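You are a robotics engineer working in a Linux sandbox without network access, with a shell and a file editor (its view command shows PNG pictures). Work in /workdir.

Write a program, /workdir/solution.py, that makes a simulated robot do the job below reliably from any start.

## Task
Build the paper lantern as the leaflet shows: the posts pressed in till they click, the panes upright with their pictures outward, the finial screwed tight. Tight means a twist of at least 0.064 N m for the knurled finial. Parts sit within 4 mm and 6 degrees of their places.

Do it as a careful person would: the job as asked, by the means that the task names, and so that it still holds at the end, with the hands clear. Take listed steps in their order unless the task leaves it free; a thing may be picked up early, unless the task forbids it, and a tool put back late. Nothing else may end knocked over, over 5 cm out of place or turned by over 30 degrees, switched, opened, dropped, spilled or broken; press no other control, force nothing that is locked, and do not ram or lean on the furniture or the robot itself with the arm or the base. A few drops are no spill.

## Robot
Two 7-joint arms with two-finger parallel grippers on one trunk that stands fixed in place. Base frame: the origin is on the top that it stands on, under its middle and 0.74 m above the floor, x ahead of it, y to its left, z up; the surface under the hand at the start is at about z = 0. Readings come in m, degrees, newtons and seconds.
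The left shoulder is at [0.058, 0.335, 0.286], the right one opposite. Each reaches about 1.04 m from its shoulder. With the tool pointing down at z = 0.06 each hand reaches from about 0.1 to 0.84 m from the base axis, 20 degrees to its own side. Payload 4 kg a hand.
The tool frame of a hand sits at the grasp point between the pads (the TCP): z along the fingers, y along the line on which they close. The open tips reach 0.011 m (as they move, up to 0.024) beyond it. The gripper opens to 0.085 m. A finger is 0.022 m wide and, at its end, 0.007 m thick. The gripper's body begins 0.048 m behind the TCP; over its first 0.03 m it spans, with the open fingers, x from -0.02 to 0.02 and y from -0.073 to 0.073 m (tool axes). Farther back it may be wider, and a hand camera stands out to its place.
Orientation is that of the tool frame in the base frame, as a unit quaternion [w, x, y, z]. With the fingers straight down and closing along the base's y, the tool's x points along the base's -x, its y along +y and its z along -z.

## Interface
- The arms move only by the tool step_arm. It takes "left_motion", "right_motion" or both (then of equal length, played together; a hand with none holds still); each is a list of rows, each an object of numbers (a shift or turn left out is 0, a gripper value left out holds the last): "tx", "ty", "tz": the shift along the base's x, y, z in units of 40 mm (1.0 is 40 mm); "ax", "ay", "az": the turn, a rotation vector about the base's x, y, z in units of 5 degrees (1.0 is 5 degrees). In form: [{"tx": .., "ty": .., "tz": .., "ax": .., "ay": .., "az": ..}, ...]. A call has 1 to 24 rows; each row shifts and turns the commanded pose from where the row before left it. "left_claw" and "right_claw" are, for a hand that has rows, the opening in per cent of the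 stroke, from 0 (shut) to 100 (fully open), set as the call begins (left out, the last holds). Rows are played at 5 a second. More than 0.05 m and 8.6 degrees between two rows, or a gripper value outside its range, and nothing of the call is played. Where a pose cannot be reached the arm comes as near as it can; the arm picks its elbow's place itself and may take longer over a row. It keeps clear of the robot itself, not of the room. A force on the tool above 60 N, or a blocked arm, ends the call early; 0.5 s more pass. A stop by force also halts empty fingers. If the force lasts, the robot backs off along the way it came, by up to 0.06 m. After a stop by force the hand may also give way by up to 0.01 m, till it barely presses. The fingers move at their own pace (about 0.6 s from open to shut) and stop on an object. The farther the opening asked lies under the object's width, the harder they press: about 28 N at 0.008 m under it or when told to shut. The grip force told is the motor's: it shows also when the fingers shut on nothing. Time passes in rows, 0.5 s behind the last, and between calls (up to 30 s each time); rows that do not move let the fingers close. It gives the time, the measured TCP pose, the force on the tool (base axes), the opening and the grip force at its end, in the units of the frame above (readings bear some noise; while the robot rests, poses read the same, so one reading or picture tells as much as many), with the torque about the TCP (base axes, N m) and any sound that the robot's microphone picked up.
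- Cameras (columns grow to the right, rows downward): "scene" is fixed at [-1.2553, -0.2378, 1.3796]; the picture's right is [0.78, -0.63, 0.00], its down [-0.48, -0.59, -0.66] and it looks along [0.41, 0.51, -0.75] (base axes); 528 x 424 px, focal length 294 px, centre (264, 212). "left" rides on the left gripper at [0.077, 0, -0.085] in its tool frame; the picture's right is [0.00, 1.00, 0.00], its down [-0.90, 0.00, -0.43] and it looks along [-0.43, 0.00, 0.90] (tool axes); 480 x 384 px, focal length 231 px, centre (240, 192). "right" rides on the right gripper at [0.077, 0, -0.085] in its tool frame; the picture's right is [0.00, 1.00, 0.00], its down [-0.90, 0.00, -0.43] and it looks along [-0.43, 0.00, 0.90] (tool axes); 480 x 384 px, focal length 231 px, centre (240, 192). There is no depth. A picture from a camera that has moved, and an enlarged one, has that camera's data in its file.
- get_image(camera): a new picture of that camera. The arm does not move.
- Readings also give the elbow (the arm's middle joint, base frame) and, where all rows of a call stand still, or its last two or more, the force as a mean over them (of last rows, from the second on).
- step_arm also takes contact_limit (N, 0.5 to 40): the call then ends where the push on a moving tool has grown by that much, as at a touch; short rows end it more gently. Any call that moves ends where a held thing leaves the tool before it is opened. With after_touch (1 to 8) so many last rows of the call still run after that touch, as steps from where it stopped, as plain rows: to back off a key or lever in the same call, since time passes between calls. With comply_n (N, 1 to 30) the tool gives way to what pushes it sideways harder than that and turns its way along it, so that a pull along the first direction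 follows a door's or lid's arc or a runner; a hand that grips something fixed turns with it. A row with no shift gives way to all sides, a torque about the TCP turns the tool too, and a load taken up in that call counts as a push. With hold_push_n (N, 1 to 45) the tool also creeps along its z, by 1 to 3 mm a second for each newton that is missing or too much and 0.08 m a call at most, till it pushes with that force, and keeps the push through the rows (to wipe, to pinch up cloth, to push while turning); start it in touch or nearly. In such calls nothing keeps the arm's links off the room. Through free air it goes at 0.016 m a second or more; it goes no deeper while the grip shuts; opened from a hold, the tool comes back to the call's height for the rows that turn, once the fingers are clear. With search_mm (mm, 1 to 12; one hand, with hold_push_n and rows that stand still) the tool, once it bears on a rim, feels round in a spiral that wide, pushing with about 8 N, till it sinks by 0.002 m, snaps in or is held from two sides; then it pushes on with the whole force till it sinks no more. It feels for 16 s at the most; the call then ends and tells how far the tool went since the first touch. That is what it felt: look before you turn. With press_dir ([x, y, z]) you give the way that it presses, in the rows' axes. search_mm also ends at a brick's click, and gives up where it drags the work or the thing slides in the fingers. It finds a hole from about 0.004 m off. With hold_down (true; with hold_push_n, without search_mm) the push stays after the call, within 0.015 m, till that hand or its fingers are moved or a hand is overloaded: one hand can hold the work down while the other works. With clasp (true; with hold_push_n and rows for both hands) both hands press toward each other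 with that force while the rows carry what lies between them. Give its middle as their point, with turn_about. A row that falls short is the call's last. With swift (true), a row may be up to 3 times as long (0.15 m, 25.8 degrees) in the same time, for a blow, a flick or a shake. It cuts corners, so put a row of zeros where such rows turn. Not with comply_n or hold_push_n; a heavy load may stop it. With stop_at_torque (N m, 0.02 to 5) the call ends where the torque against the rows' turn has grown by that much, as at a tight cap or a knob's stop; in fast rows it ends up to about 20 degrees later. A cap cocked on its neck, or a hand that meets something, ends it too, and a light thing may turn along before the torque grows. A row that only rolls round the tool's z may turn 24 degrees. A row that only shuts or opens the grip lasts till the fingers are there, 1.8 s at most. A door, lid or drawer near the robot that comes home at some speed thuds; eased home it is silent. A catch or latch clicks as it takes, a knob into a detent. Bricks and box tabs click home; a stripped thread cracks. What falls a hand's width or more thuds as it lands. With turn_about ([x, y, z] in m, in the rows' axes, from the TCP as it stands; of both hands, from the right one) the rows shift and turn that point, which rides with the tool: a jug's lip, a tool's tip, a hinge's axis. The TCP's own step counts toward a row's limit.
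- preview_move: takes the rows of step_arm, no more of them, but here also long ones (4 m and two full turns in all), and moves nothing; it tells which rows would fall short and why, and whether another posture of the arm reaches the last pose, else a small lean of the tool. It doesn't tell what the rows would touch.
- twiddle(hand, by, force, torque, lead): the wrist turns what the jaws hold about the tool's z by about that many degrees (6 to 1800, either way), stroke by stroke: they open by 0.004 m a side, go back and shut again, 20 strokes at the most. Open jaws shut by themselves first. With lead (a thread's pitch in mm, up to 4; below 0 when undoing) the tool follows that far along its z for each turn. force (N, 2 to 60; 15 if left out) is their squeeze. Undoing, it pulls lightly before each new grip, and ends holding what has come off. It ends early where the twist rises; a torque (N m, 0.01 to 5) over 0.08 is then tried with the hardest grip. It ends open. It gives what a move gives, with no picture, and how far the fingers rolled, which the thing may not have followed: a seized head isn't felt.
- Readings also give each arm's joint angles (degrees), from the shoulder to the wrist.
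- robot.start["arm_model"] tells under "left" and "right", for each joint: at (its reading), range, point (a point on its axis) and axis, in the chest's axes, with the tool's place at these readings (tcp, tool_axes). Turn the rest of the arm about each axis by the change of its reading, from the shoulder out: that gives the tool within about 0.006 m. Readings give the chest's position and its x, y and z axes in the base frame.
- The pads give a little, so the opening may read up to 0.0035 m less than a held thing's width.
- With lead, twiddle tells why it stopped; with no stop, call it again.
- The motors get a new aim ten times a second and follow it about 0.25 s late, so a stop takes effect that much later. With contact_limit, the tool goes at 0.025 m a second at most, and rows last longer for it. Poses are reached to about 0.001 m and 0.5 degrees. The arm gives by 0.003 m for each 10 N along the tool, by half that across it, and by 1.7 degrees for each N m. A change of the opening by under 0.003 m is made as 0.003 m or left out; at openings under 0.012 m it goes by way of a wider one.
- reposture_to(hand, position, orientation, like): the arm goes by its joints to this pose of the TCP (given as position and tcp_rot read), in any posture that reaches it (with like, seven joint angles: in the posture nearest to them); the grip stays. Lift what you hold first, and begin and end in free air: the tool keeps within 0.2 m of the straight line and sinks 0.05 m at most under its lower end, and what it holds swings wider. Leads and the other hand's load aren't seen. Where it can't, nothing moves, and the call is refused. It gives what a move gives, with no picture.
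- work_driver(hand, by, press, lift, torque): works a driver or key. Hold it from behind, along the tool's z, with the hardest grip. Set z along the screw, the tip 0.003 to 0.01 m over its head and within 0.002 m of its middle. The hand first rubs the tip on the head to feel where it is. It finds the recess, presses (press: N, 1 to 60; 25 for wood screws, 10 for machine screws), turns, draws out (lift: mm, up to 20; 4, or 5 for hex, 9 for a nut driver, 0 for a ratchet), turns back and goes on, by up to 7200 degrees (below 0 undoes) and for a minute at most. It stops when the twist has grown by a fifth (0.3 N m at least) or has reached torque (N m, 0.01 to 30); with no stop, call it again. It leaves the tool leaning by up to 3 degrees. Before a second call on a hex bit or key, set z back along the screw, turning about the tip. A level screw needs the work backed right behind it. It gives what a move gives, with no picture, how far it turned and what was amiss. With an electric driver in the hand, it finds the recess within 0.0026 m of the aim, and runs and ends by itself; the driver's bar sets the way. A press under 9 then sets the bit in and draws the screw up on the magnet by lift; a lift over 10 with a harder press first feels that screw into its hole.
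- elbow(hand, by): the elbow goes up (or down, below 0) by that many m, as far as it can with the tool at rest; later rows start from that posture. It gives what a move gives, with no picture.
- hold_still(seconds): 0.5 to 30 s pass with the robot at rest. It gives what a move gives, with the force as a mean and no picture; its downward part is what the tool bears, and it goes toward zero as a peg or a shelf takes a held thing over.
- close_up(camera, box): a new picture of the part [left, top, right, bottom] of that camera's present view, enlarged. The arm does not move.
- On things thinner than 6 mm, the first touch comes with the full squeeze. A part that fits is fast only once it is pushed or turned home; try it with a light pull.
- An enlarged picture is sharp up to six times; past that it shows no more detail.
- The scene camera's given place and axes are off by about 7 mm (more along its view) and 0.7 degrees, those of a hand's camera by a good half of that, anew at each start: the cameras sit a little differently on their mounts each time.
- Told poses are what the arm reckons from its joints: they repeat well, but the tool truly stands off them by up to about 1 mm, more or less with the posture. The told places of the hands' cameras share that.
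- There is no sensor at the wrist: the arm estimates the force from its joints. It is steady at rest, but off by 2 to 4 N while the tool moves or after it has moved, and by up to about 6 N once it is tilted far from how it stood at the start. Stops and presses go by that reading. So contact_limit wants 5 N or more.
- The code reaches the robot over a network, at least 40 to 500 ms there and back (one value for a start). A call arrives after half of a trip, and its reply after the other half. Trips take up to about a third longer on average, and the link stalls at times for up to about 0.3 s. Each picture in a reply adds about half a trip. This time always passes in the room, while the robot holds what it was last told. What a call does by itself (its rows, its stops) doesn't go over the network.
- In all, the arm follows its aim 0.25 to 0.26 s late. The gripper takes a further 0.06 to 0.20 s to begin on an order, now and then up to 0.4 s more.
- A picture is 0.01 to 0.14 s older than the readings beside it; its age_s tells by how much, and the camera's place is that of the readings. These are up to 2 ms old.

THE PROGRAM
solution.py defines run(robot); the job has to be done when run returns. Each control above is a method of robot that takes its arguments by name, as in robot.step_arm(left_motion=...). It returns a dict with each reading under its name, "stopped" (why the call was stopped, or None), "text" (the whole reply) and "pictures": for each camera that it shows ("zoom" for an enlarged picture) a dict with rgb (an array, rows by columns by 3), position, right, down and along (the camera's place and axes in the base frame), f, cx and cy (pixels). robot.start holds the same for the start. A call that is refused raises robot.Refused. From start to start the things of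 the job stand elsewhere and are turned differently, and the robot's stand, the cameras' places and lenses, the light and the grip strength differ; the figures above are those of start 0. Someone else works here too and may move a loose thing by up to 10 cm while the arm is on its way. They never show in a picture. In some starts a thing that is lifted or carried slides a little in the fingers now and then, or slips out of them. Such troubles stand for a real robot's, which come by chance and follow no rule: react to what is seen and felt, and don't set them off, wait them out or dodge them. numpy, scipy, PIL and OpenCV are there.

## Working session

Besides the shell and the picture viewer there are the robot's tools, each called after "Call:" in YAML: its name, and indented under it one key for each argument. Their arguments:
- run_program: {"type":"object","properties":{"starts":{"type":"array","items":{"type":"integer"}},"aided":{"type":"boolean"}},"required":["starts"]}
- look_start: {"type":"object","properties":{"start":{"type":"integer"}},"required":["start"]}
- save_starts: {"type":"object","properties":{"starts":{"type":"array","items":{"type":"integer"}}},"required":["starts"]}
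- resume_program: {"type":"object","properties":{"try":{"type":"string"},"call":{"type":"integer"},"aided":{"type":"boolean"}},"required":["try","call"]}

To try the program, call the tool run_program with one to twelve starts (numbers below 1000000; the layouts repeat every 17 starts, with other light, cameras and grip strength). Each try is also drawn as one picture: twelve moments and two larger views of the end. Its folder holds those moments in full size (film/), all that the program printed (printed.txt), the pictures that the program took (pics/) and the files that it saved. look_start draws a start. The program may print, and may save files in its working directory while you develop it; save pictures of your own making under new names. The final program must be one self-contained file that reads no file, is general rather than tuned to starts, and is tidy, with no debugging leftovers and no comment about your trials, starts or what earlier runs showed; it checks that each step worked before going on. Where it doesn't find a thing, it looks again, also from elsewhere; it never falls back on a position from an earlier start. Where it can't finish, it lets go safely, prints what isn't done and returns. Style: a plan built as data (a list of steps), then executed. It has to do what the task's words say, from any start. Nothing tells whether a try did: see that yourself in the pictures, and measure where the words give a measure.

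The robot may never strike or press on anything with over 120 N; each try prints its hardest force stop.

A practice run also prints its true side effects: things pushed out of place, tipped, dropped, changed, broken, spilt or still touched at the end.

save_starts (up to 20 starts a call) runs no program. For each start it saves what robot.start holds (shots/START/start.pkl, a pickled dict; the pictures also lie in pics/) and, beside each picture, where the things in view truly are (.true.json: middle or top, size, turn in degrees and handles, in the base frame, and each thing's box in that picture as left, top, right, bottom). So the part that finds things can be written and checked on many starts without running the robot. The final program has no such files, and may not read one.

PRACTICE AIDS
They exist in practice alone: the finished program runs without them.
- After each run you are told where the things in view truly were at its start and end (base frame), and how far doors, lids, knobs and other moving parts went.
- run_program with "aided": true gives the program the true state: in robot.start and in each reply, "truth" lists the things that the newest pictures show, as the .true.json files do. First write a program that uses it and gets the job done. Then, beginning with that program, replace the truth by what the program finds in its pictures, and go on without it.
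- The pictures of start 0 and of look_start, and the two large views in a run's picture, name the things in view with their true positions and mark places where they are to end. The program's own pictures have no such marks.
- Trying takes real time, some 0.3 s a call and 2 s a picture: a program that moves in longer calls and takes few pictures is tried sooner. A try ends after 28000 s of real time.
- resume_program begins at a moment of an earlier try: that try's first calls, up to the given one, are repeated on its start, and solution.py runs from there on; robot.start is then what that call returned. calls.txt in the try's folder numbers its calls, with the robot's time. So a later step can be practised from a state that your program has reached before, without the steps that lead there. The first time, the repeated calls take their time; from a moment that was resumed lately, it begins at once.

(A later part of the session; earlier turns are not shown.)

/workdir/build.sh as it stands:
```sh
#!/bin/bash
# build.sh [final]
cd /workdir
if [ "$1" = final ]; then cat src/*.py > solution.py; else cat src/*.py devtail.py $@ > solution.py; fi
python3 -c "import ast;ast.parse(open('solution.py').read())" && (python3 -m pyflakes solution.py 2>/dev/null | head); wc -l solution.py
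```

```bash
cd /workdir && ./build.sh && python3 -m pyflakes solution.py; wc -l src/*.py solution.py; cat src/00_head.py src/10_shapes.py
```

```text
1985 solution.py
   122 src/00_head.py
   238 src/10_shapes.py
   358 src/20_sight.py
   260 src/30_hand.py
   388 src/40_scene.py
   539 src/50_job.py
  1985 solution.py
  3890 total
"""Builds the paper lantern: posts, tea light, panes, roof and finial.

The hand cameras find every part by its colour and outline and measure it again in the
fingers. The job is a list of steps; each step is checked before the next one begins.
Lengths are in metres, angles in degrees, poses are 4 x 4 matrices in the base frame.
"""
import collections
import functools
import heapq
import itertools
import math

import cv2
import numpy as np
from scipy.spatial import ConvexHull
from scipy.spatial.transform import Rotation
from scipy.special import expit

MM = 0.001
UP = np.array([0.0, 0.0, 1.0])
STROKE = 0.085
STILL = {"tx": 0.0}


class Trouble(Exception):
    """An action did not turn out as it should."""


class NoGrasp(Trouble):
    """No hand can take a part from where it is to where it should go."""


# ---------------------------------------------------------------- poses

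def shift(x=0.0, y=0.0, z=0.0):
    pose = np.eye(4)
    pose[:3, 3] = x, y, z
    return pose


def turn(x=0.0, y=0.0, z=0.0):
    """A turn by a rotation vector in degrees."""
    pose = np.eye(4)
    pose[:3, :3] = cv2.Rodrigues(np.radians([x, y, z]))[0]
    return pose


def inverse(pose):
    back = np.eye(4)
    back[:3, :3] = pose[:3, :3].T
    back[:3, 3] = -pose[:3, :3].T @ pose[:3, 3]
    return back


def apply(pose, points):
    return np.asarray(points, float) @ pose[:3, :3].T + pose[:3, 3]


def unit(vector):
    return vector / np.maximum(np.linalg.norm(vector, axis=-1, keepdims=True), 1e-12)


def wrap(angle, period=360.0):
    return (angle + period / 2) % period - period / 2


def azimuth(vector):
    return math.degrees(math.atan2(vector[1], vector[0]))


def angle_between(a, b):
    return math.degrees(math.acos(np.clip(unit(a) @ unit(b), -1.0, 1.0)))


def difference(start, end):
    """The shift and the turn (base axes) that lead from one pose to another."""
    spin = Rotation.from_matrix(end[:3, :3] @ start[:3, :3].T).as_rotvec(degrees=True)
    return end[:3, 3] - start[:3, 3], spin


def moved(pose, offset=(0, 0, 0), spin=(0, 0, 0)):
    """The pose shifted along, and turned in place about, the base axes."""
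    result = turn(*spin) @ pose
    result[:3, 3] = pose[:3, 3] + offset
    return result


def raised(pose, height):
    return moved(pose, height * UP)


def at_height(pose, z):
    return raised(pose, z - pose[2, 3])


def gap(a, b):
    """Distance and angle between two poses."""
    offset, spin = difference(a, b)
    return np.linalg.norm(offset), np.linalg.norm(spin)


def pointing_down(heading, lean=0.0):
    """Tool axes with the camera looking toward heading; lean turns its view downward."""
    return turn(z=heading) @ turn(y=180.0 + lean)


class Frame:
    """A pose that may ride on another frame."""

    def __init__(self, pose=None, carrier=None):
        self.pose, self.carrier = pose, carrier

    @property
    def world(self):
        return self.pose if self.carrier is None else self.carrier.world @ self.pose

    def attach(self, carrier):
        """Changes the carrier and stays in place."""
        self.pose = self.world if carrier is None else inverse(carrier.world) @ self.world
        self.carrier = carrier


# ---------------------------------------------------------------- shapes

class Solid:
    """A convex body. Its paint names the colour that lies within its outline."""

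    def __init__(self, corners, paint=None):
        hull = ConvexHull(corners)
        self.corners, self.paint = hull.points[hull.vertices], paint
        self.planes = np.unique(hull.equations.round(7), axis=0)
        face, corner = np.nonzero(hull.neighbors > np.arange(len(hull.neighbors))[:, None])
        self.ends = hull.points[hull.simplices[face[:, None], (corner[:, None] + [1, 2]) % 3]]
        self.faces = hull.equations[np.stack([face, hull.neighbors[face, corner]], axis=1)]

    def distance(self, points):
        """How far the points lie outside, at least; below 0 inside."""
        return (points @ self.planes[:, :3].T + self.planes[:, 3]).max(axis=-1)

    def entry(self, eye, rays):
        """At which multiple of each ray it enters the body; infinite where it does not."""
        height = self.planes[:, :3] @ eye + self.planes[:, 3]
        slope = rays @ self.planes[:, :3].T
        crossing = -height / np.where(np.abs(slope) < 1e-9, 1e-9, slope)
        falling = slope <= -1e-9
        near = np.where(falling, crossing, -np.inf).max(axis=-1)
        far = np.where(falling, np.inf, crossing).min(axis=-1)
        return np.where((near < far) & (near > 0), near, np.inf)

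    def dots(self, spacing):
        """Points along all its edges."""
        counts = np.ceil(np.linalg.norm(self.ends[:, 1] - self.ends[:, 0], axis=1) / spacing).astype(int)
        return np.vstack([self.corners] + [np.linspace(*ends, n + 1)[1:-1] for ends, n in zip(self.ends, counts)])

    def outline(self, eye):
        """The edges that bound the body as seen from the eye."""
        facing = self.faces[..., :3] @ eye + self.faces[..., 3] > 0
        return self.ends[facing[:, 0] != facing[:, 1]]


def block(x, y, z, paint=None):
    """A box from three ranges in mm; a single number is a half width."""
    ranges = [(-r, r) if np.isscalar(r) else r for r in (x, y, z)]
    return Solid(np.array(list(itertools.product(*ranges))) * MM, paint)


def stack(levels, paint=None, sides=4):
    """A square or round body from (height, half width) levels in mm."""
    angles = np.radians((np.arange(sides) + 0.5) * 360 / sides)
    ring = np.column_stack([np.cos(angles), np.sin(angles)]) / (math.sqrt(0.5) if sides == 4 else 1)
    return Solid([np.append(xy * half, z) * MM for z, half in levels for xy in ring], paint)


def placed(solid, pose):
    return Solid(apply(pose, solid.corners), solid.paint)


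def limb(start, end, radius):
    """A round rod between two points."""
    balls = radius * 1.06 * unit(np.array([d for d in itertools.product((-1, 0, 1), repeat=3) if any(d)]))
    return Solid(np.vstack([start + balls, end + balls]))


class Thing(Frame):
    """A rigid thing: its solids, the flat marks on them and after how many degrees it repeats."""

    def __init__(self, name, solids, marks=(), period=360.0):
        super().__init__()
        self.name, self.solids, self.marks, self.period = name, solids, list(marks), period
        self.paint = solids[0].paint
        self.corners = np.vstack([solid.corners for solid in solids])
        self.centre = (self.corners.min(0) + self.corners.max(0)) / 2
        self.radius = np.linalg.norm(self.corners - self.centre, axis=1).max()
        self.rests = [np.eye(4)]
        self.last_seen = None

    @property
    def extent(self):
        return apply(self.world, self.corners)

    @property
    def middle(self):
        return apply(self.world, self.centre)

    @property
    def upright(self):
        return self.world[2, 2] > 0.9

    def forget(self):
        """Gives up the thing's pose; where it was last stays as a hint."""
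        if self.pose is not None:
            self.last_seen, self.pose, self.carrier = self.middle * [1, 1, 0], None, None

    def distance(self, points):
        local = apply(inverse(self.world), points)
        return np.min([solid.distance(local) for solid in self.solids], axis=0)

    def entry(self, eye, rays):
        back = inverse(self.world)
        eye, rays = apply(back, eye), rays @ back[:3, :3].T
        return np.min([solid.entry(eye, rays) for solid in self.solids], axis=0)


class Part(Thing):
    """A thing to be fitted, with the way to hold it (in mm).

    The pads meet it where it is width wide. Each hold is a height on its axis that the fingers
    point at and the depth by which their tips reach beyond; the first is the firmest.
    """

    def __init__(self, name, solids, period, width, holds, headings, marks=()):
        super().__init__(name, solids, marks, period)
        self.width, self.holds, self.headings = width * MM, np.array(holds) * MM, headings
        self.rests.append(shift(z=self.corners[:, 0].max()) @ turn(y=90) @ shift(z=-self.centre[2]))

    def grasps(self, most_lean):
        """Tool poses in the part's frame, each with a price for a shallow hold."""
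        for heading, lean in itertools.product(self.headings, range(-most_lean, most_lean + 1, 15)):
            for rank, (height, depth) in enumerate(self.holds):
                yield (shift(z=height) @ pointing_down(heading, lean)
                       @ shift(z=depth - tip_reach(self.width))), 0.4 * rank


def fixed(name, solids, pose=np.eye(4)):
    thing = Thing(name, solids)
    thing.pose = pose
    return thing


# Each part has its origin under its middle. The lantern's x points away from the white mark,
# a pane's x away from its picture.
SOCKETS = [shift(x * MM, y * MM, 14 * MM) for x in (45, -45) for y in (45, -45)]
TEA_LIGHT_PLACE = shift(z=20 * MM)
PANE_PLACES = {side: turn(z=angle) @ shift(-45 * MM, 0, 26 * MM)
               for side, angle in (("front", 0), ("right", 90), ("back", 180), ("left", -90))}
ROOF_PLACE = shift(z=124 * MM)
FINIAL_LOOSE, FINIAL_HOME = shift(z=54 * MM), shift(z=49 * MM)
POST_SLOTS = [shift(x * MM, y * MM, 10 * MM) for x in (30, -30) for y in (30, -30)]
PANE_SLOTS = [shift(x * MM, y * MM, 6 * MM) for x in (38, -38) for y in (58, -58)]
SQUARE, ROUND = range(0, 360, 90), range(0, 360, 30)


def make_base():
    flat = (26.0, 26.05)
    marks = [block((-65.5, -55.5), 25, flat, "white"), stack([(z, 20.5) for z in flat], sides=24)]
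    marks += [placed(block(6, 6, flat), at_height(socket, 0)) for socket in SOCKETS]
    return Thing("base", [block(66, 66, (0, 26), "brown")], marks, period=90)


def make_post():
    solids = [stack([(12, 9), (110, 9), (118, 7.5)], "dark wood"), block(5.5, 5.5, (0, 12), "light wood")]
    return Part("post", solids, 90, 18, [(98, 14), (98, 5), (98, -2)], SQUARE)


def make_tea_light():
    solids = [stack([(0, 19), (20, 19)], "white", 24), stack([(20, 1.5), (26, 4), (38, 0.6)], "brass", 8)]
    return Part("tea light", solids, 1, 38, [(14, 5.5)], ROUND)


def make_pane(picture, paint):
    return Part(f"{picture} pane", [block(1.2, 39.6, (0, 104.5), paint)], 180, 2.4, [(90, 14)], (90, -90))


def make_roof():
    solids = [stack([(12, 58), (31, 16)], "orange"), block(62, 62, (0, 12), "wood"),
              block(16, 16, (31, 49)), stack([(49, 3), (57, 3)], "brass", 8)]
    return Part("roof", solids, 90, 32, [(41, 7.5), (41, 4)], SQUARE)


def make_finial():
    solids = [stack([(0, 12), (14, 12)], "brass", 24),
              stack([(16, 4), (21, 7), (25, 5.5), (32, 0.8)], "brass", 12)]
    rim = stack([(14, 12), (14.05, 12)], sides=24)
    return Part("finial", solids, 1, 24, [(8, 5.5), (13, 3.5), (9, 1.5)], ROUND, [rim])


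def make_post_rack():
    return Thing("post rack", [block(52, 52, (0, 22), "light wood")], period=90)


def make_pane_rack():
    return Thing("pane rack", [block(58, 108, (0, 22), "light wood")], period=180)


def make_leaflet():
    corners = [(x, y, z) for y in (-210, 210) for x, z in ((-96, 0), (96, 0), (0, 265))]
    return Thing("leaflet", [Solid(np.array(corners) * MM, "paper")], period=180)


def make_mast():
    return fixed("mast", [stack([(0, 54), (80, 54)], sides=12), block((-120, 78), 30, (75, 118)),
                          block(22, 22, (100, 1000))])


def tip_reach(opening):
    """How far the finger tips reach beyond the TCP."""
    return float(np.interp(opening, [0, 0.02, 0.039, 0.06, STROKE], [24, 24, 22.4, 18.5, 11])) * MM


def gripper(opening):
    """The gripper's solids in the tool frame; the first two are its finger tips."""
    half, tip = opening / 2 / MM, tip_reach(opening) / MM
    knuckle = 61 + 13 * opening / STROKE
    finger = [(11, half, tip), (11, half + 7.5, tip), (11, half + 14, tip - 18),
              (11, half, tip - 38), (11, half + 14, tip - 38)]
    link = [(14, half + 4, tip - 36), (14, half + 17, tip - 30), (20, half + 33, tip - 46),
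            (20, knuckle, -60), (20, knuckle, -95), (20, 10, -95), (20, 10, -55)]
    solids = [Solid([np.array([sx * x, sy * y, z]) * MM for x, y, z in part for sx in (-1, 1)])
              for part in (finger, link) for sy in (-1, 1)]
    return solids + [block(20, 38, (-80, -48)), stack([(-78, 39), (-170, 46)], sides=12),
                     block((-53, -35), 18, (-120, -80)), block((62, 98), 14, (-120, -79)),
                     block((30, 76), 46, (-156, -124))]


@functools.cache
def gripper_dots(millimetres):
    """Points all over the hand at an opening, and the room that each of them wants."""
    solids = gripper(millimetres * MM) + [stack([(-170, 47), (-350, 47)], sides=10)]
    tips = np.vstack([solid.dots(5 * MM) for solid in solids[:2]])
    rest = np.vstack([solid.dots(11 * MM) for solid in solids[2:]])
    return np.vstack([tips, rest]), np.repeat([1.2 * MM, 5 * MM], [len(tips), len(rest)])


def room(points, obstacles):
    """How far each point is from the table and from the nearest obstacle."""
    gaps = points[:, 2].copy()
    for thing in obstacles:
        near = np.linalg.norm(points - thing.middle, axis=1) < thing.radius + 0.06
        if near.any():
            gaps[near] = np.minimum(gaps[near], thing.distance(points[near]))
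    return gaps


def clearance(pose, opening, obstacles):
    """The room to spare around the whole hand, and around all but its finger tips."""
    points, wanted = gripper_dots(round(opening / MM))
    spare = room(apply(pose, points), obstacles) - wanted
    return spare.min(), spare[wanted > 2 * MM].min()
python3.13: No module named pyflakes
```

```bash
cd /workdir && cat src/20_sight.py
```

```text
# ---------------------------------------------------------------- pictures

# Ranges of hue (degrees; red is 0, yellow -75), saturation and lightness (logarithmic; the
# table's lightness is 0), after the table's own colour has corrected the camera's cast.
PAINTS = {
    "table": ((125, 160), (0.15, 0.36), (-0.8, 0.5)),
    "brown": ((-50, -8), (0.09, 0.5), (-1.8, 0.45)),
    "dark wood": ((-70, 0), (0.06, 0.8), (-3.0, -0.2)),
    "light wood": ((-88, -49), (0.18, 0.6), (-0.7, 0.9)),
    "orange": ((-60, -28), (0.38, 1.1), (-1.0, 0.7)),
    "wood": ((-85, -5), (0.08, 1.1), (-3.0, 0.9)),
    "brass": ((-105, -58), (0.16, 2.5), (-3.0, 0.9)),
    "yellow": ((-95, -60), (0.52, 2.5), (-1.5, 0.9)),
    "red": ((-22, 16), (0.42, 2.0), (-1.6, 0.3)),
    "green": ((-175, -112), (0.18, 1.5), (-1.7, 0.4)),
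    "blue": ((88, 124), (0.27, 1.5), (-1.7, 0.2)),
    "white": ((-360, 360), (-1, 0.13), (0.22, 2.0)),
    "paper": ((-360, 360), (-1, 0.15), (-0.45, 2.0)),
}
TABLE_CHROMA = np.array([-0.19, 0.14])


def told_camera(picture):
    """The camera's pose as the robot reckons it: x right, y down, z along the view."""
    pose = shift(*picture["position"])
    axes = np.column_stack([picture["right"], picture["down"], picture["along"]])
    pose[:3, :3] = Rotation.from_matrix(axes).as_matrix()
    return pose


def tint(rgb):
    """Red and blue against green, and lightness, all as logarithms."""
    red, green, blue = np.moveaxis(np.log(rgb + 8.0), -1, 0)
    return np.stack([red - green, blue - green, (red + green + blue) / 3], axis=-1)


def within(value, limits, softness):
    return expit((value - limits[0]) / softness) * expit((limits[1] - value) / softness)


class View(Frame):
    """A picture with the pose of its camera and the parts of the robot that are in the way."""

    def __init__(self, picture, lens, robot_parts, table_tint=None):
        super().__init__(told_camera(picture))
        self.lens, self.robot_parts = lens, robot_parts
        self.rgb = picture["rgb"].astype(np.float32)
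        self.size = np.array(self.rgb.shape[1::-1])
        self.focal = picture["f"]
        self.centre = np.array([picture["cx"], picture["cy"]]) - 0.5
        self.table_tint = self.gauge_table(table_tint)
        self.maps = {}

    @property
    def camera(self):
        return self.world @ self.lens.pose

    @property
    def eye(self):
        return self.camera[:3, 3]

    def project(self, points):
        """The pixels and the depths of points."""
        local = apply(inverse(self.camera), points)
        depth = np.maximum(local[..., 2], 1e-3)
        return local[..., :2] / depth[..., None] * self.focal + self.centre, depth

    def rays(self, pixels):
        """The directions of pixels, each of depth 1."""
        flat = (pixels - self.centre) / self.focal
        return np.concatenate([flat, np.ones_like(flat[..., :1])], axis=-1) @ self.camera[:3, :3].T

    def coarse_rays(self, step=4):
        return self.rays(np.dstack(np.meshgrid(*(np.arange(step / 2, n, step) for n in self.size))))

    def shows(self, pixels, border=0):
        return ((pixels >= border) & (pixels <= self.size - 1 - border)).all(axis=-1)

    def gauge_table(self, known):
        """The table's tint: first the commonest bluish one, later only its lightness anew."""
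        tints = tint(cv2.blur(self.rgb, (3, 3))[::4, ::4]).reshape(-1, 3)
        if known is None:
            bluish = tints[(tints[:, 2] > 4.2) & (tints[:, 1] > tints[:, 0] + 0.05)]
            counts, *edges = np.histogram2d(bluish[:, 0], bluish[:, 1], 60, [[-0.6, 0.6]] * 2)
            peak = np.unravel_index(cv2.GaussianBlur(counts, (3, 3), 0).argmax(), counts.shape)
            known = np.array([edges[0][peak[0]] + 0.01, edges[1][peak[1]] + 0.01, 4.85])
        alike = tints[(np.abs(tints - known) < [0.05, 0.05, 0.6]).all(axis=1)]
        if len(alike) < 0.08 * len(tints):
            return known
        return np.array([*known[:2], np.percentile(alike[:, 2], 60)])

    def likeness(self, rgb, paint):
        """From 0 to 1, how well colours match a paint."""
        red, blue, light = np.moveaxis(tint(rgb) - self.table_tint + [*TABLE_CHROMA, 0], -1, 0)
        hues, saturations, lights = PAINTS[paint]
        match = (within(np.degrees(np.arctan2(blue, red)), hues, 2.5)
                 * within(np.hypot(red, blue), saturations, 0.018) * within(light, lights, 0.05))
        if paint in ("white", "paper"):
            match = np.maximum(match, expit((rgb.min(axis=-1) - 232) / 4))
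        return match

    def map(self, paint):
        if paint not in self.maps:
            smooth = cv2.GaussianBlur(self.rgb, (0, 0), 0.6)
            self.maps[paint] = self.likeness(smooth, paint).astype(np.float32)
        return self.maps[paint]

    def depth_map(self, things):
        """How far the view is free of the robot and the things, at a quarter of the size."""
        if "robot" not in self.maps:
            rays = self.coarse_rays()
            self.maps["robot"] = np.min([p.entry(self.eye, rays) for p in self.robot_parts], axis=0)
        depths = [thing.entry(self.eye, self.coarse_rays()) for thing in things]
        nearest = np.min(depths + [self.maps["robot"]], axis=0)
        return cv2.erode(np.minimum(nearest, 9.0).astype(np.float32), np.ones((2, 2), np.uint8))


def sample(image, pixels):
    """The image between its pixels; pixels is a table of (column, row) pairs."""
    return cv2.remap(image, pixels.astype(np.float32), None, cv2.INTER_LINEAR,
                     borderMode=cv2.BORDER_REPLICATE)


def evidence(views, depths, paint, points):
    """How much a table of points shows the paint in the views, and whether any view sees them."""
    total, seen = np.zeros(points.shape[:-1]), np.zeros(points.shape[:-1])
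    for view, free in zip(views, depths):
        pixels, depth = view.project(points)
        visible = view.shows(pixels) & (sample(free, (pixels - 2) / 4) > depth - 4 * MM)
        total += visible * sample(view.map(paint), pixels)
        seen += visible
    return total / np.maximum(seen, 1), np.minimum(seen, 1)


def coverage(view, points, paint, others):
    """The share of the visible points that show a paint, and the share that is visible."""
    pixels, depth = view.project(points)
    visible = view.shows(pixels)
    for thing in view.robot_parts + list(others):
        visible &= thing.entry(view.eye, view.rays(pixels)) > depth - 1 * MM
    like = sample(view.map(paint), pixels[None])[0]
    return (like * visible).sum() / max(visible.sum(), 1), visible.mean()


def search(views, thing, rest, centre, radius, others):
    """The best place, by colour, for a thing that rests in a given way; and its score up to 1.

    The thing is cut into a few level slices. Within a slice the views should agree on its
    paint, and around it on another one, best on the table's.
    """
    body = [solid for solid in thing.solids if solid.paint == thing.paint]
    corners = apply(rest, np.vstack([solid.corners for solid in body]))
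    span = np.linalg.norm(corners[:, :2], axis=1).max()
    step = float(np.clip(span / 22, 2 * MM, 8 * MM))

    def plane(half):
        count = math.ceil(half / step)
        return np.dstack(np.meshgrid(*[np.arange(-count, count + 1) * step] * 2, [0.0]))

    grid, patch = plane(radius + span) + centre * [1, 1, 0], plane(span + 5 * step)

    def cut(z, yaw):
        local = apply(inverse(turn(z=yaw) @ rest), patch + z * UP)
        return np.float32(np.min([solid.distance(local) for solid in body], axis=0) < 0.3 * step)

    low, high = corners[:, 2].min(), corners[:, 2].max()
    areas = {z: cut(z, 10).sum() for z in low + (high - low) * np.array([0.1, 0.5, 0.9])}
    depths = [view.depth_map(others) for view in views]
    bare = 0.6 if apply(rest, thing.corners)[:, 2].min() < 3 * MM else 0.0
    slices = {}
    for z in (z for z in areas if areas[z] > 0.8 * max(areas.values())):
        paint, seen = evidence(views, depths, thing.paint, grid + z * UP)
        table, _ = evidence(views, depths, "table", grid + z * UP)
        slices[z] = np.float32(paint ** 2), np.float32(np.maximum(paint ** 2, bare * (0.7 + 0.3 * seen - table) ** 2))
    near = np.linalg.norm(grid[..., :2] - centre[:2], axis=-1) <= radius
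    period = thing.period if rest[2, 2] > 0.9 else 360.0
    best = (None, -1.0)
    for yaw in np.arange(0, period, np.clip(math.degrees(1.5 * step / span), 3, 15)):
        score = 0.0
        for z, (inner, outer) in slices.items():
            inside = cut(z, yaw)
            away = cv2.distanceTransform(np.uint8(1 - inside), cv2.DIST_L2, 3)
            around = np.float32((away > 1.5) & (away < 4.5))
            score = (score + cv2.filter2D(inner, -1, inside / inside.sum())
                     - cv2.filter2D(outer, -1, around / around.sum()))
        score = np.where(near, score / len(slices), -1.0)
        peak = np.unravel_index(score.argmax(), score.shape)
        if score[peak] > best[1]:
            best = shift(*grid[peak]) @ turn(z=yaw) @ rest, float(score[peak])
    return best


class Outline:
    """Points on a thing's outline in one view, and the edges that the picture has near them."""

    def __init__(self, view, thing, others, reach):
        self.view, self.thing = view, thing
        self.points, self.normals, paints = self.trace(others)
        self.count = len(self.points)
        if not self.count:
            return
        self.pixels, depth = view.project(apply(thing.world, self.points))
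        self.scale = view.focal / np.median(depth)
        self.stride = max(1.0, reach * self.scale / 30)
        self.half = math.ceil(reach * self.scale / self.stride) + 2
        self.strength, self.offsets = self.scan(paints)

    def trace(self, others):
        """Visible points along the outline, with their outward directions in the picture."""
        view, pose = self.view, self.thing.world
        found = []
        for solid in self.thing.solids + self.thing.marks:
            ends = solid.outline(apply(inverse(pose), view.eye))
            pixels, depth = view.project(apply(pose, ends))
            run = pixels[:, 1] - pixels[:, 0]
            lengths = np.linalg.norm(run, axis=1) * (depth.min(axis=1) > 0.02)
            spacing = max(2.5, min(lengths.sum(), 1500) / 130)
            along = np.arange(spacing / 2, lengths.sum(), spacing)
            edge = np.searchsorted(np.cumsum(lengths), along)
            share = 1 - (np.cumsum(lengths)[edge] - along) / lengths[edge]
            points = ends[edge, 0] + share[:, None] * (ends[edge, 1] - ends[edge, 0])
            normals = unit(run[edge, ::-1] * [1, -1])
            inward = view.project(apply(pose, solid.corners.mean(0)))[0] - pixels[edge, 0]
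            normals *= -np.sign((normals * inward).sum(axis=1, keepdims=True))
            found.append((points, normals, np.full(len(points), solid.paint or "")))
        points, normals, paints = map(np.concatenate, zip(*found))
        pixels, depth = view.project(apply(pose, points))
        keep = view.shows(pixels, 4)
        beside = view.rays(pixels + normals * (0.4 * MM * view.focal / depth)[:, None])
        for other in view.robot_parts + others + [self.thing]:
            keep &= other.entry(view.eye, beside) > depth - 1.5 * MM
        for solid in self.thing.solids:
            behind = solid.entry(apply(inverse(pose), view.eye), beside @ pose[:3, :3]) < np.inf
            keep &= ~(behind & (paints == solid.paint))
        return points[keep], normals[keep], paints[keep]

    def scan(self, paints):
        """Strength and exact offset of the edges across each point, step by step."""
        steps = np.arange(-self.half - 4, self.half + 5) * self.stride
        line = self.pixels[:, None] + steps[:, None] * self.normals[:, None]
        aside = self.normals[:, None, ::-1] * [1, -1]
        image = cv2.GaussianBlur(self.view.rgb, (0, 0), 0.55 * self.stride)
        colours = np.mean([sample(image, line + k * aside) for k in (-1, 0, 1)], axis=0)
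        slope = np.linalg.norm(colours[:, 2:] - colours[:, :-2], axis=-1)
        before, slope, after = slope[:, 2:-4], slope[:, 3:-3], slope[:, 4:-2]
        contrast = slope / (colours[:, 4:-4].mean(axis=-1) + 40)
        strength = contrast ** 2 / (contrast ** 2 + 0.12 ** 2) * (slope >= np.maximum(before, after))
        for paint in set(paints) - {""}:
            like = self.view.likeness(colours[paints == paint], paint)
            inner = np.maximum(like[:, 1:-7], like[:, 2:-6])
            outer = np.minimum(like[:, 7:-1], like[:, 8:])
            strength[paints == paint] *= (0.25 + 0.75 * inner) * (1 - 0.55 * outer)
        strength[paints == ""] *= 0.7
        strength *= self.view.shows(line[:, 4:-4], 2)
        bend = np.maximum(2 * slope - before - after, 1e-6)
        return strength, steps[4:-4] + self.stride * np.clip((after - before) / bend / 2, -0.5, 0.5)

    def motion(self):
        """How far each point has moved outward since it was traced, in pixels."""
        pixels, _ = self.view.project(apply(self.thing.world, self.points))
        return ((pixels - self.pixels) * self.normals).sum(axis=1)

    def gain(self, motions, slack):
        """The edge strength that each of several motions would come to lie on."""
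        width = math.hypot(0.8, slack * self.scale / self.stride)
        kernel = np.exp(-0.5 * (np.arange(-12, 13) / width) ** 2)
        table = np.max([k * np.roll(np.pad(self.strength, ((0, 0), (12, 12))), i - 12, axis=1)
                        for i, k in enumerate(kernel)], axis=0)
        index = np.clip(np.rint(motions / self.stride).astype(int) + self.half + 12, 0, table.shape[1] - 1)
        return table[np.arange(self.count), index].sum(axis=1)

    def match(self, slack):
        """For each point the way to its edge, in pixels, and the trust in that edge."""
        misses = self.offsets - self.motion()[:, None]
        trust = self.strength * np.exp(-0.5 * (misses / math.hypot(0.8, slack * self.scale)) ** 2)
        best = np.arange(self.count), trust.argmax(axis=1)
        return misses[best], trust[best]


class Unknown:
    """A frame whose pose is open by a spread (3 in mm, 3 in degrees) about a pivot.

    The first, rough search for edges ranges over roam times that spread.
    """

    def __init__(self, frame, spread, pivot=None, roam=1.0):
        self.frame, self.start, self.roam = frame, frame.pose, roam
        self.pivot = shift(*frame.pose[:3, 3]) if pivot is None else pivot
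        self.spread = np.array(spread, float)
        self.set(np.zeros(6))

    def set(self, value):
        """Moves the frame; the value counts in spreads."""
        self.value, change = value, value * self.spread
        self.frame.pose = (self.pivot @ shift(*change[:3] * MM) @ turn(*change[3:])
                           @ inverse(self.pivot) @ self.start)

    def slopes(self, outlines):
        """How the outlines' points move with each of the six values."""
        def motion():
            return np.concatenate([outline.motion() for outline in outlines])
        value, now, columns = self.value, motion(), []
        for nudge in np.eye(6) * 0.01:
            self.set(value + nudge)
            columns.append((motion() - now) / 0.01 if nudge @ self.spread else 0 * now)
        self.set(value)
        return np.column_stack(columns)


def scatter(outlines, unknown, slack):
    """Tries many values of an unknown and keeps the one that puts the outlines on most edges."""
    chance = np.random.default_rng(0)
    slopes = np.split(unknown.slopes(outlines), np.cumsum([o.count for o in outlines])[:-1])
    movers = [(o, s * unknown.roam) for o, s in zip(outlines, slopes) if np.abs(s).max() * unknown.roam > 0.7]
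    best = np.zeros(6)
    for width, count in ((1.1, 2500), (0.35, 600), (0.12, 300)) if movers else ():
        tries = best + np.vstack([np.zeros(6), chance.normal(0, width, (count, 6))]) * (unknown.spread > 0)
        gains = sum(o.gain(o.motion() + tries @ s.T, slack) for o, s in movers)
        doubt = ((tries + unknown.value / unknown.roam) ** 2).sum(axis=1) * 0.004 * sum(o.count for o, _ in movers)
        best = tries[(gains - doubt).argmax()]
    unknown.set(unknown.value + best * unknown.roam)


def fit(views, things, unknowns, others=(), reach=6 * MM, slack=0.8 * MM):
    """Adjusts the unknowns until the things' outlines lie on the edges in the views.

    Gives for each thing the share of its visible outline that found an edge.
    """
    def trace(span):
        everything = list(dict.fromkeys([*things, *others]))
        found = [Outline(view, thing, [t for t in everything if t is not thing], span)
                 for view in views for thing in things]
        return [outline for outline in found if outline.count >= 4]

    outlines = trace(reach)
    for unknown in unknowns if outlines else ():
        scatter(outlines, unknown, slack)
    for slacks in ((1.5 * slack, slack), (slack, slack / 2, slack / 3)):
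        outlines = trace(4 * slack)
        if not outlines:
            break
        slopes = np.hstack([unknown.slopes(outlines) for unknown in unknowns])
        variance = np.concatenate([np.full(o.count, max(1.0, o.count / 16) * (0.1 + (0.15 * MM * o.scale) ** 2))
                                   for o in outlines])
        for now in slacks:
            misses, trust = map(np.concatenate, zip(*(outline.match(now) for outline in outlines)))
            weighted = slopes.T * trust / variance
            values = np.concatenate([unknown.value for unknown in unknowns])
            values = values + np.linalg.solve(weighted @ slopes + np.eye(len(values)), weighted @ misses - values)
            for unknown, value in zip(unknowns, values.reshape(-1, 6)):
                unknown.set(value)
    support = {}
    for thing in things:
        trust = np.concatenate([[]] + [o.match(slack / 2)[1] for o in outlines if o.thing is thing])
        support[thing] = float((trust > 0.2).sum() / (len(trust) + 6))
    return support
```

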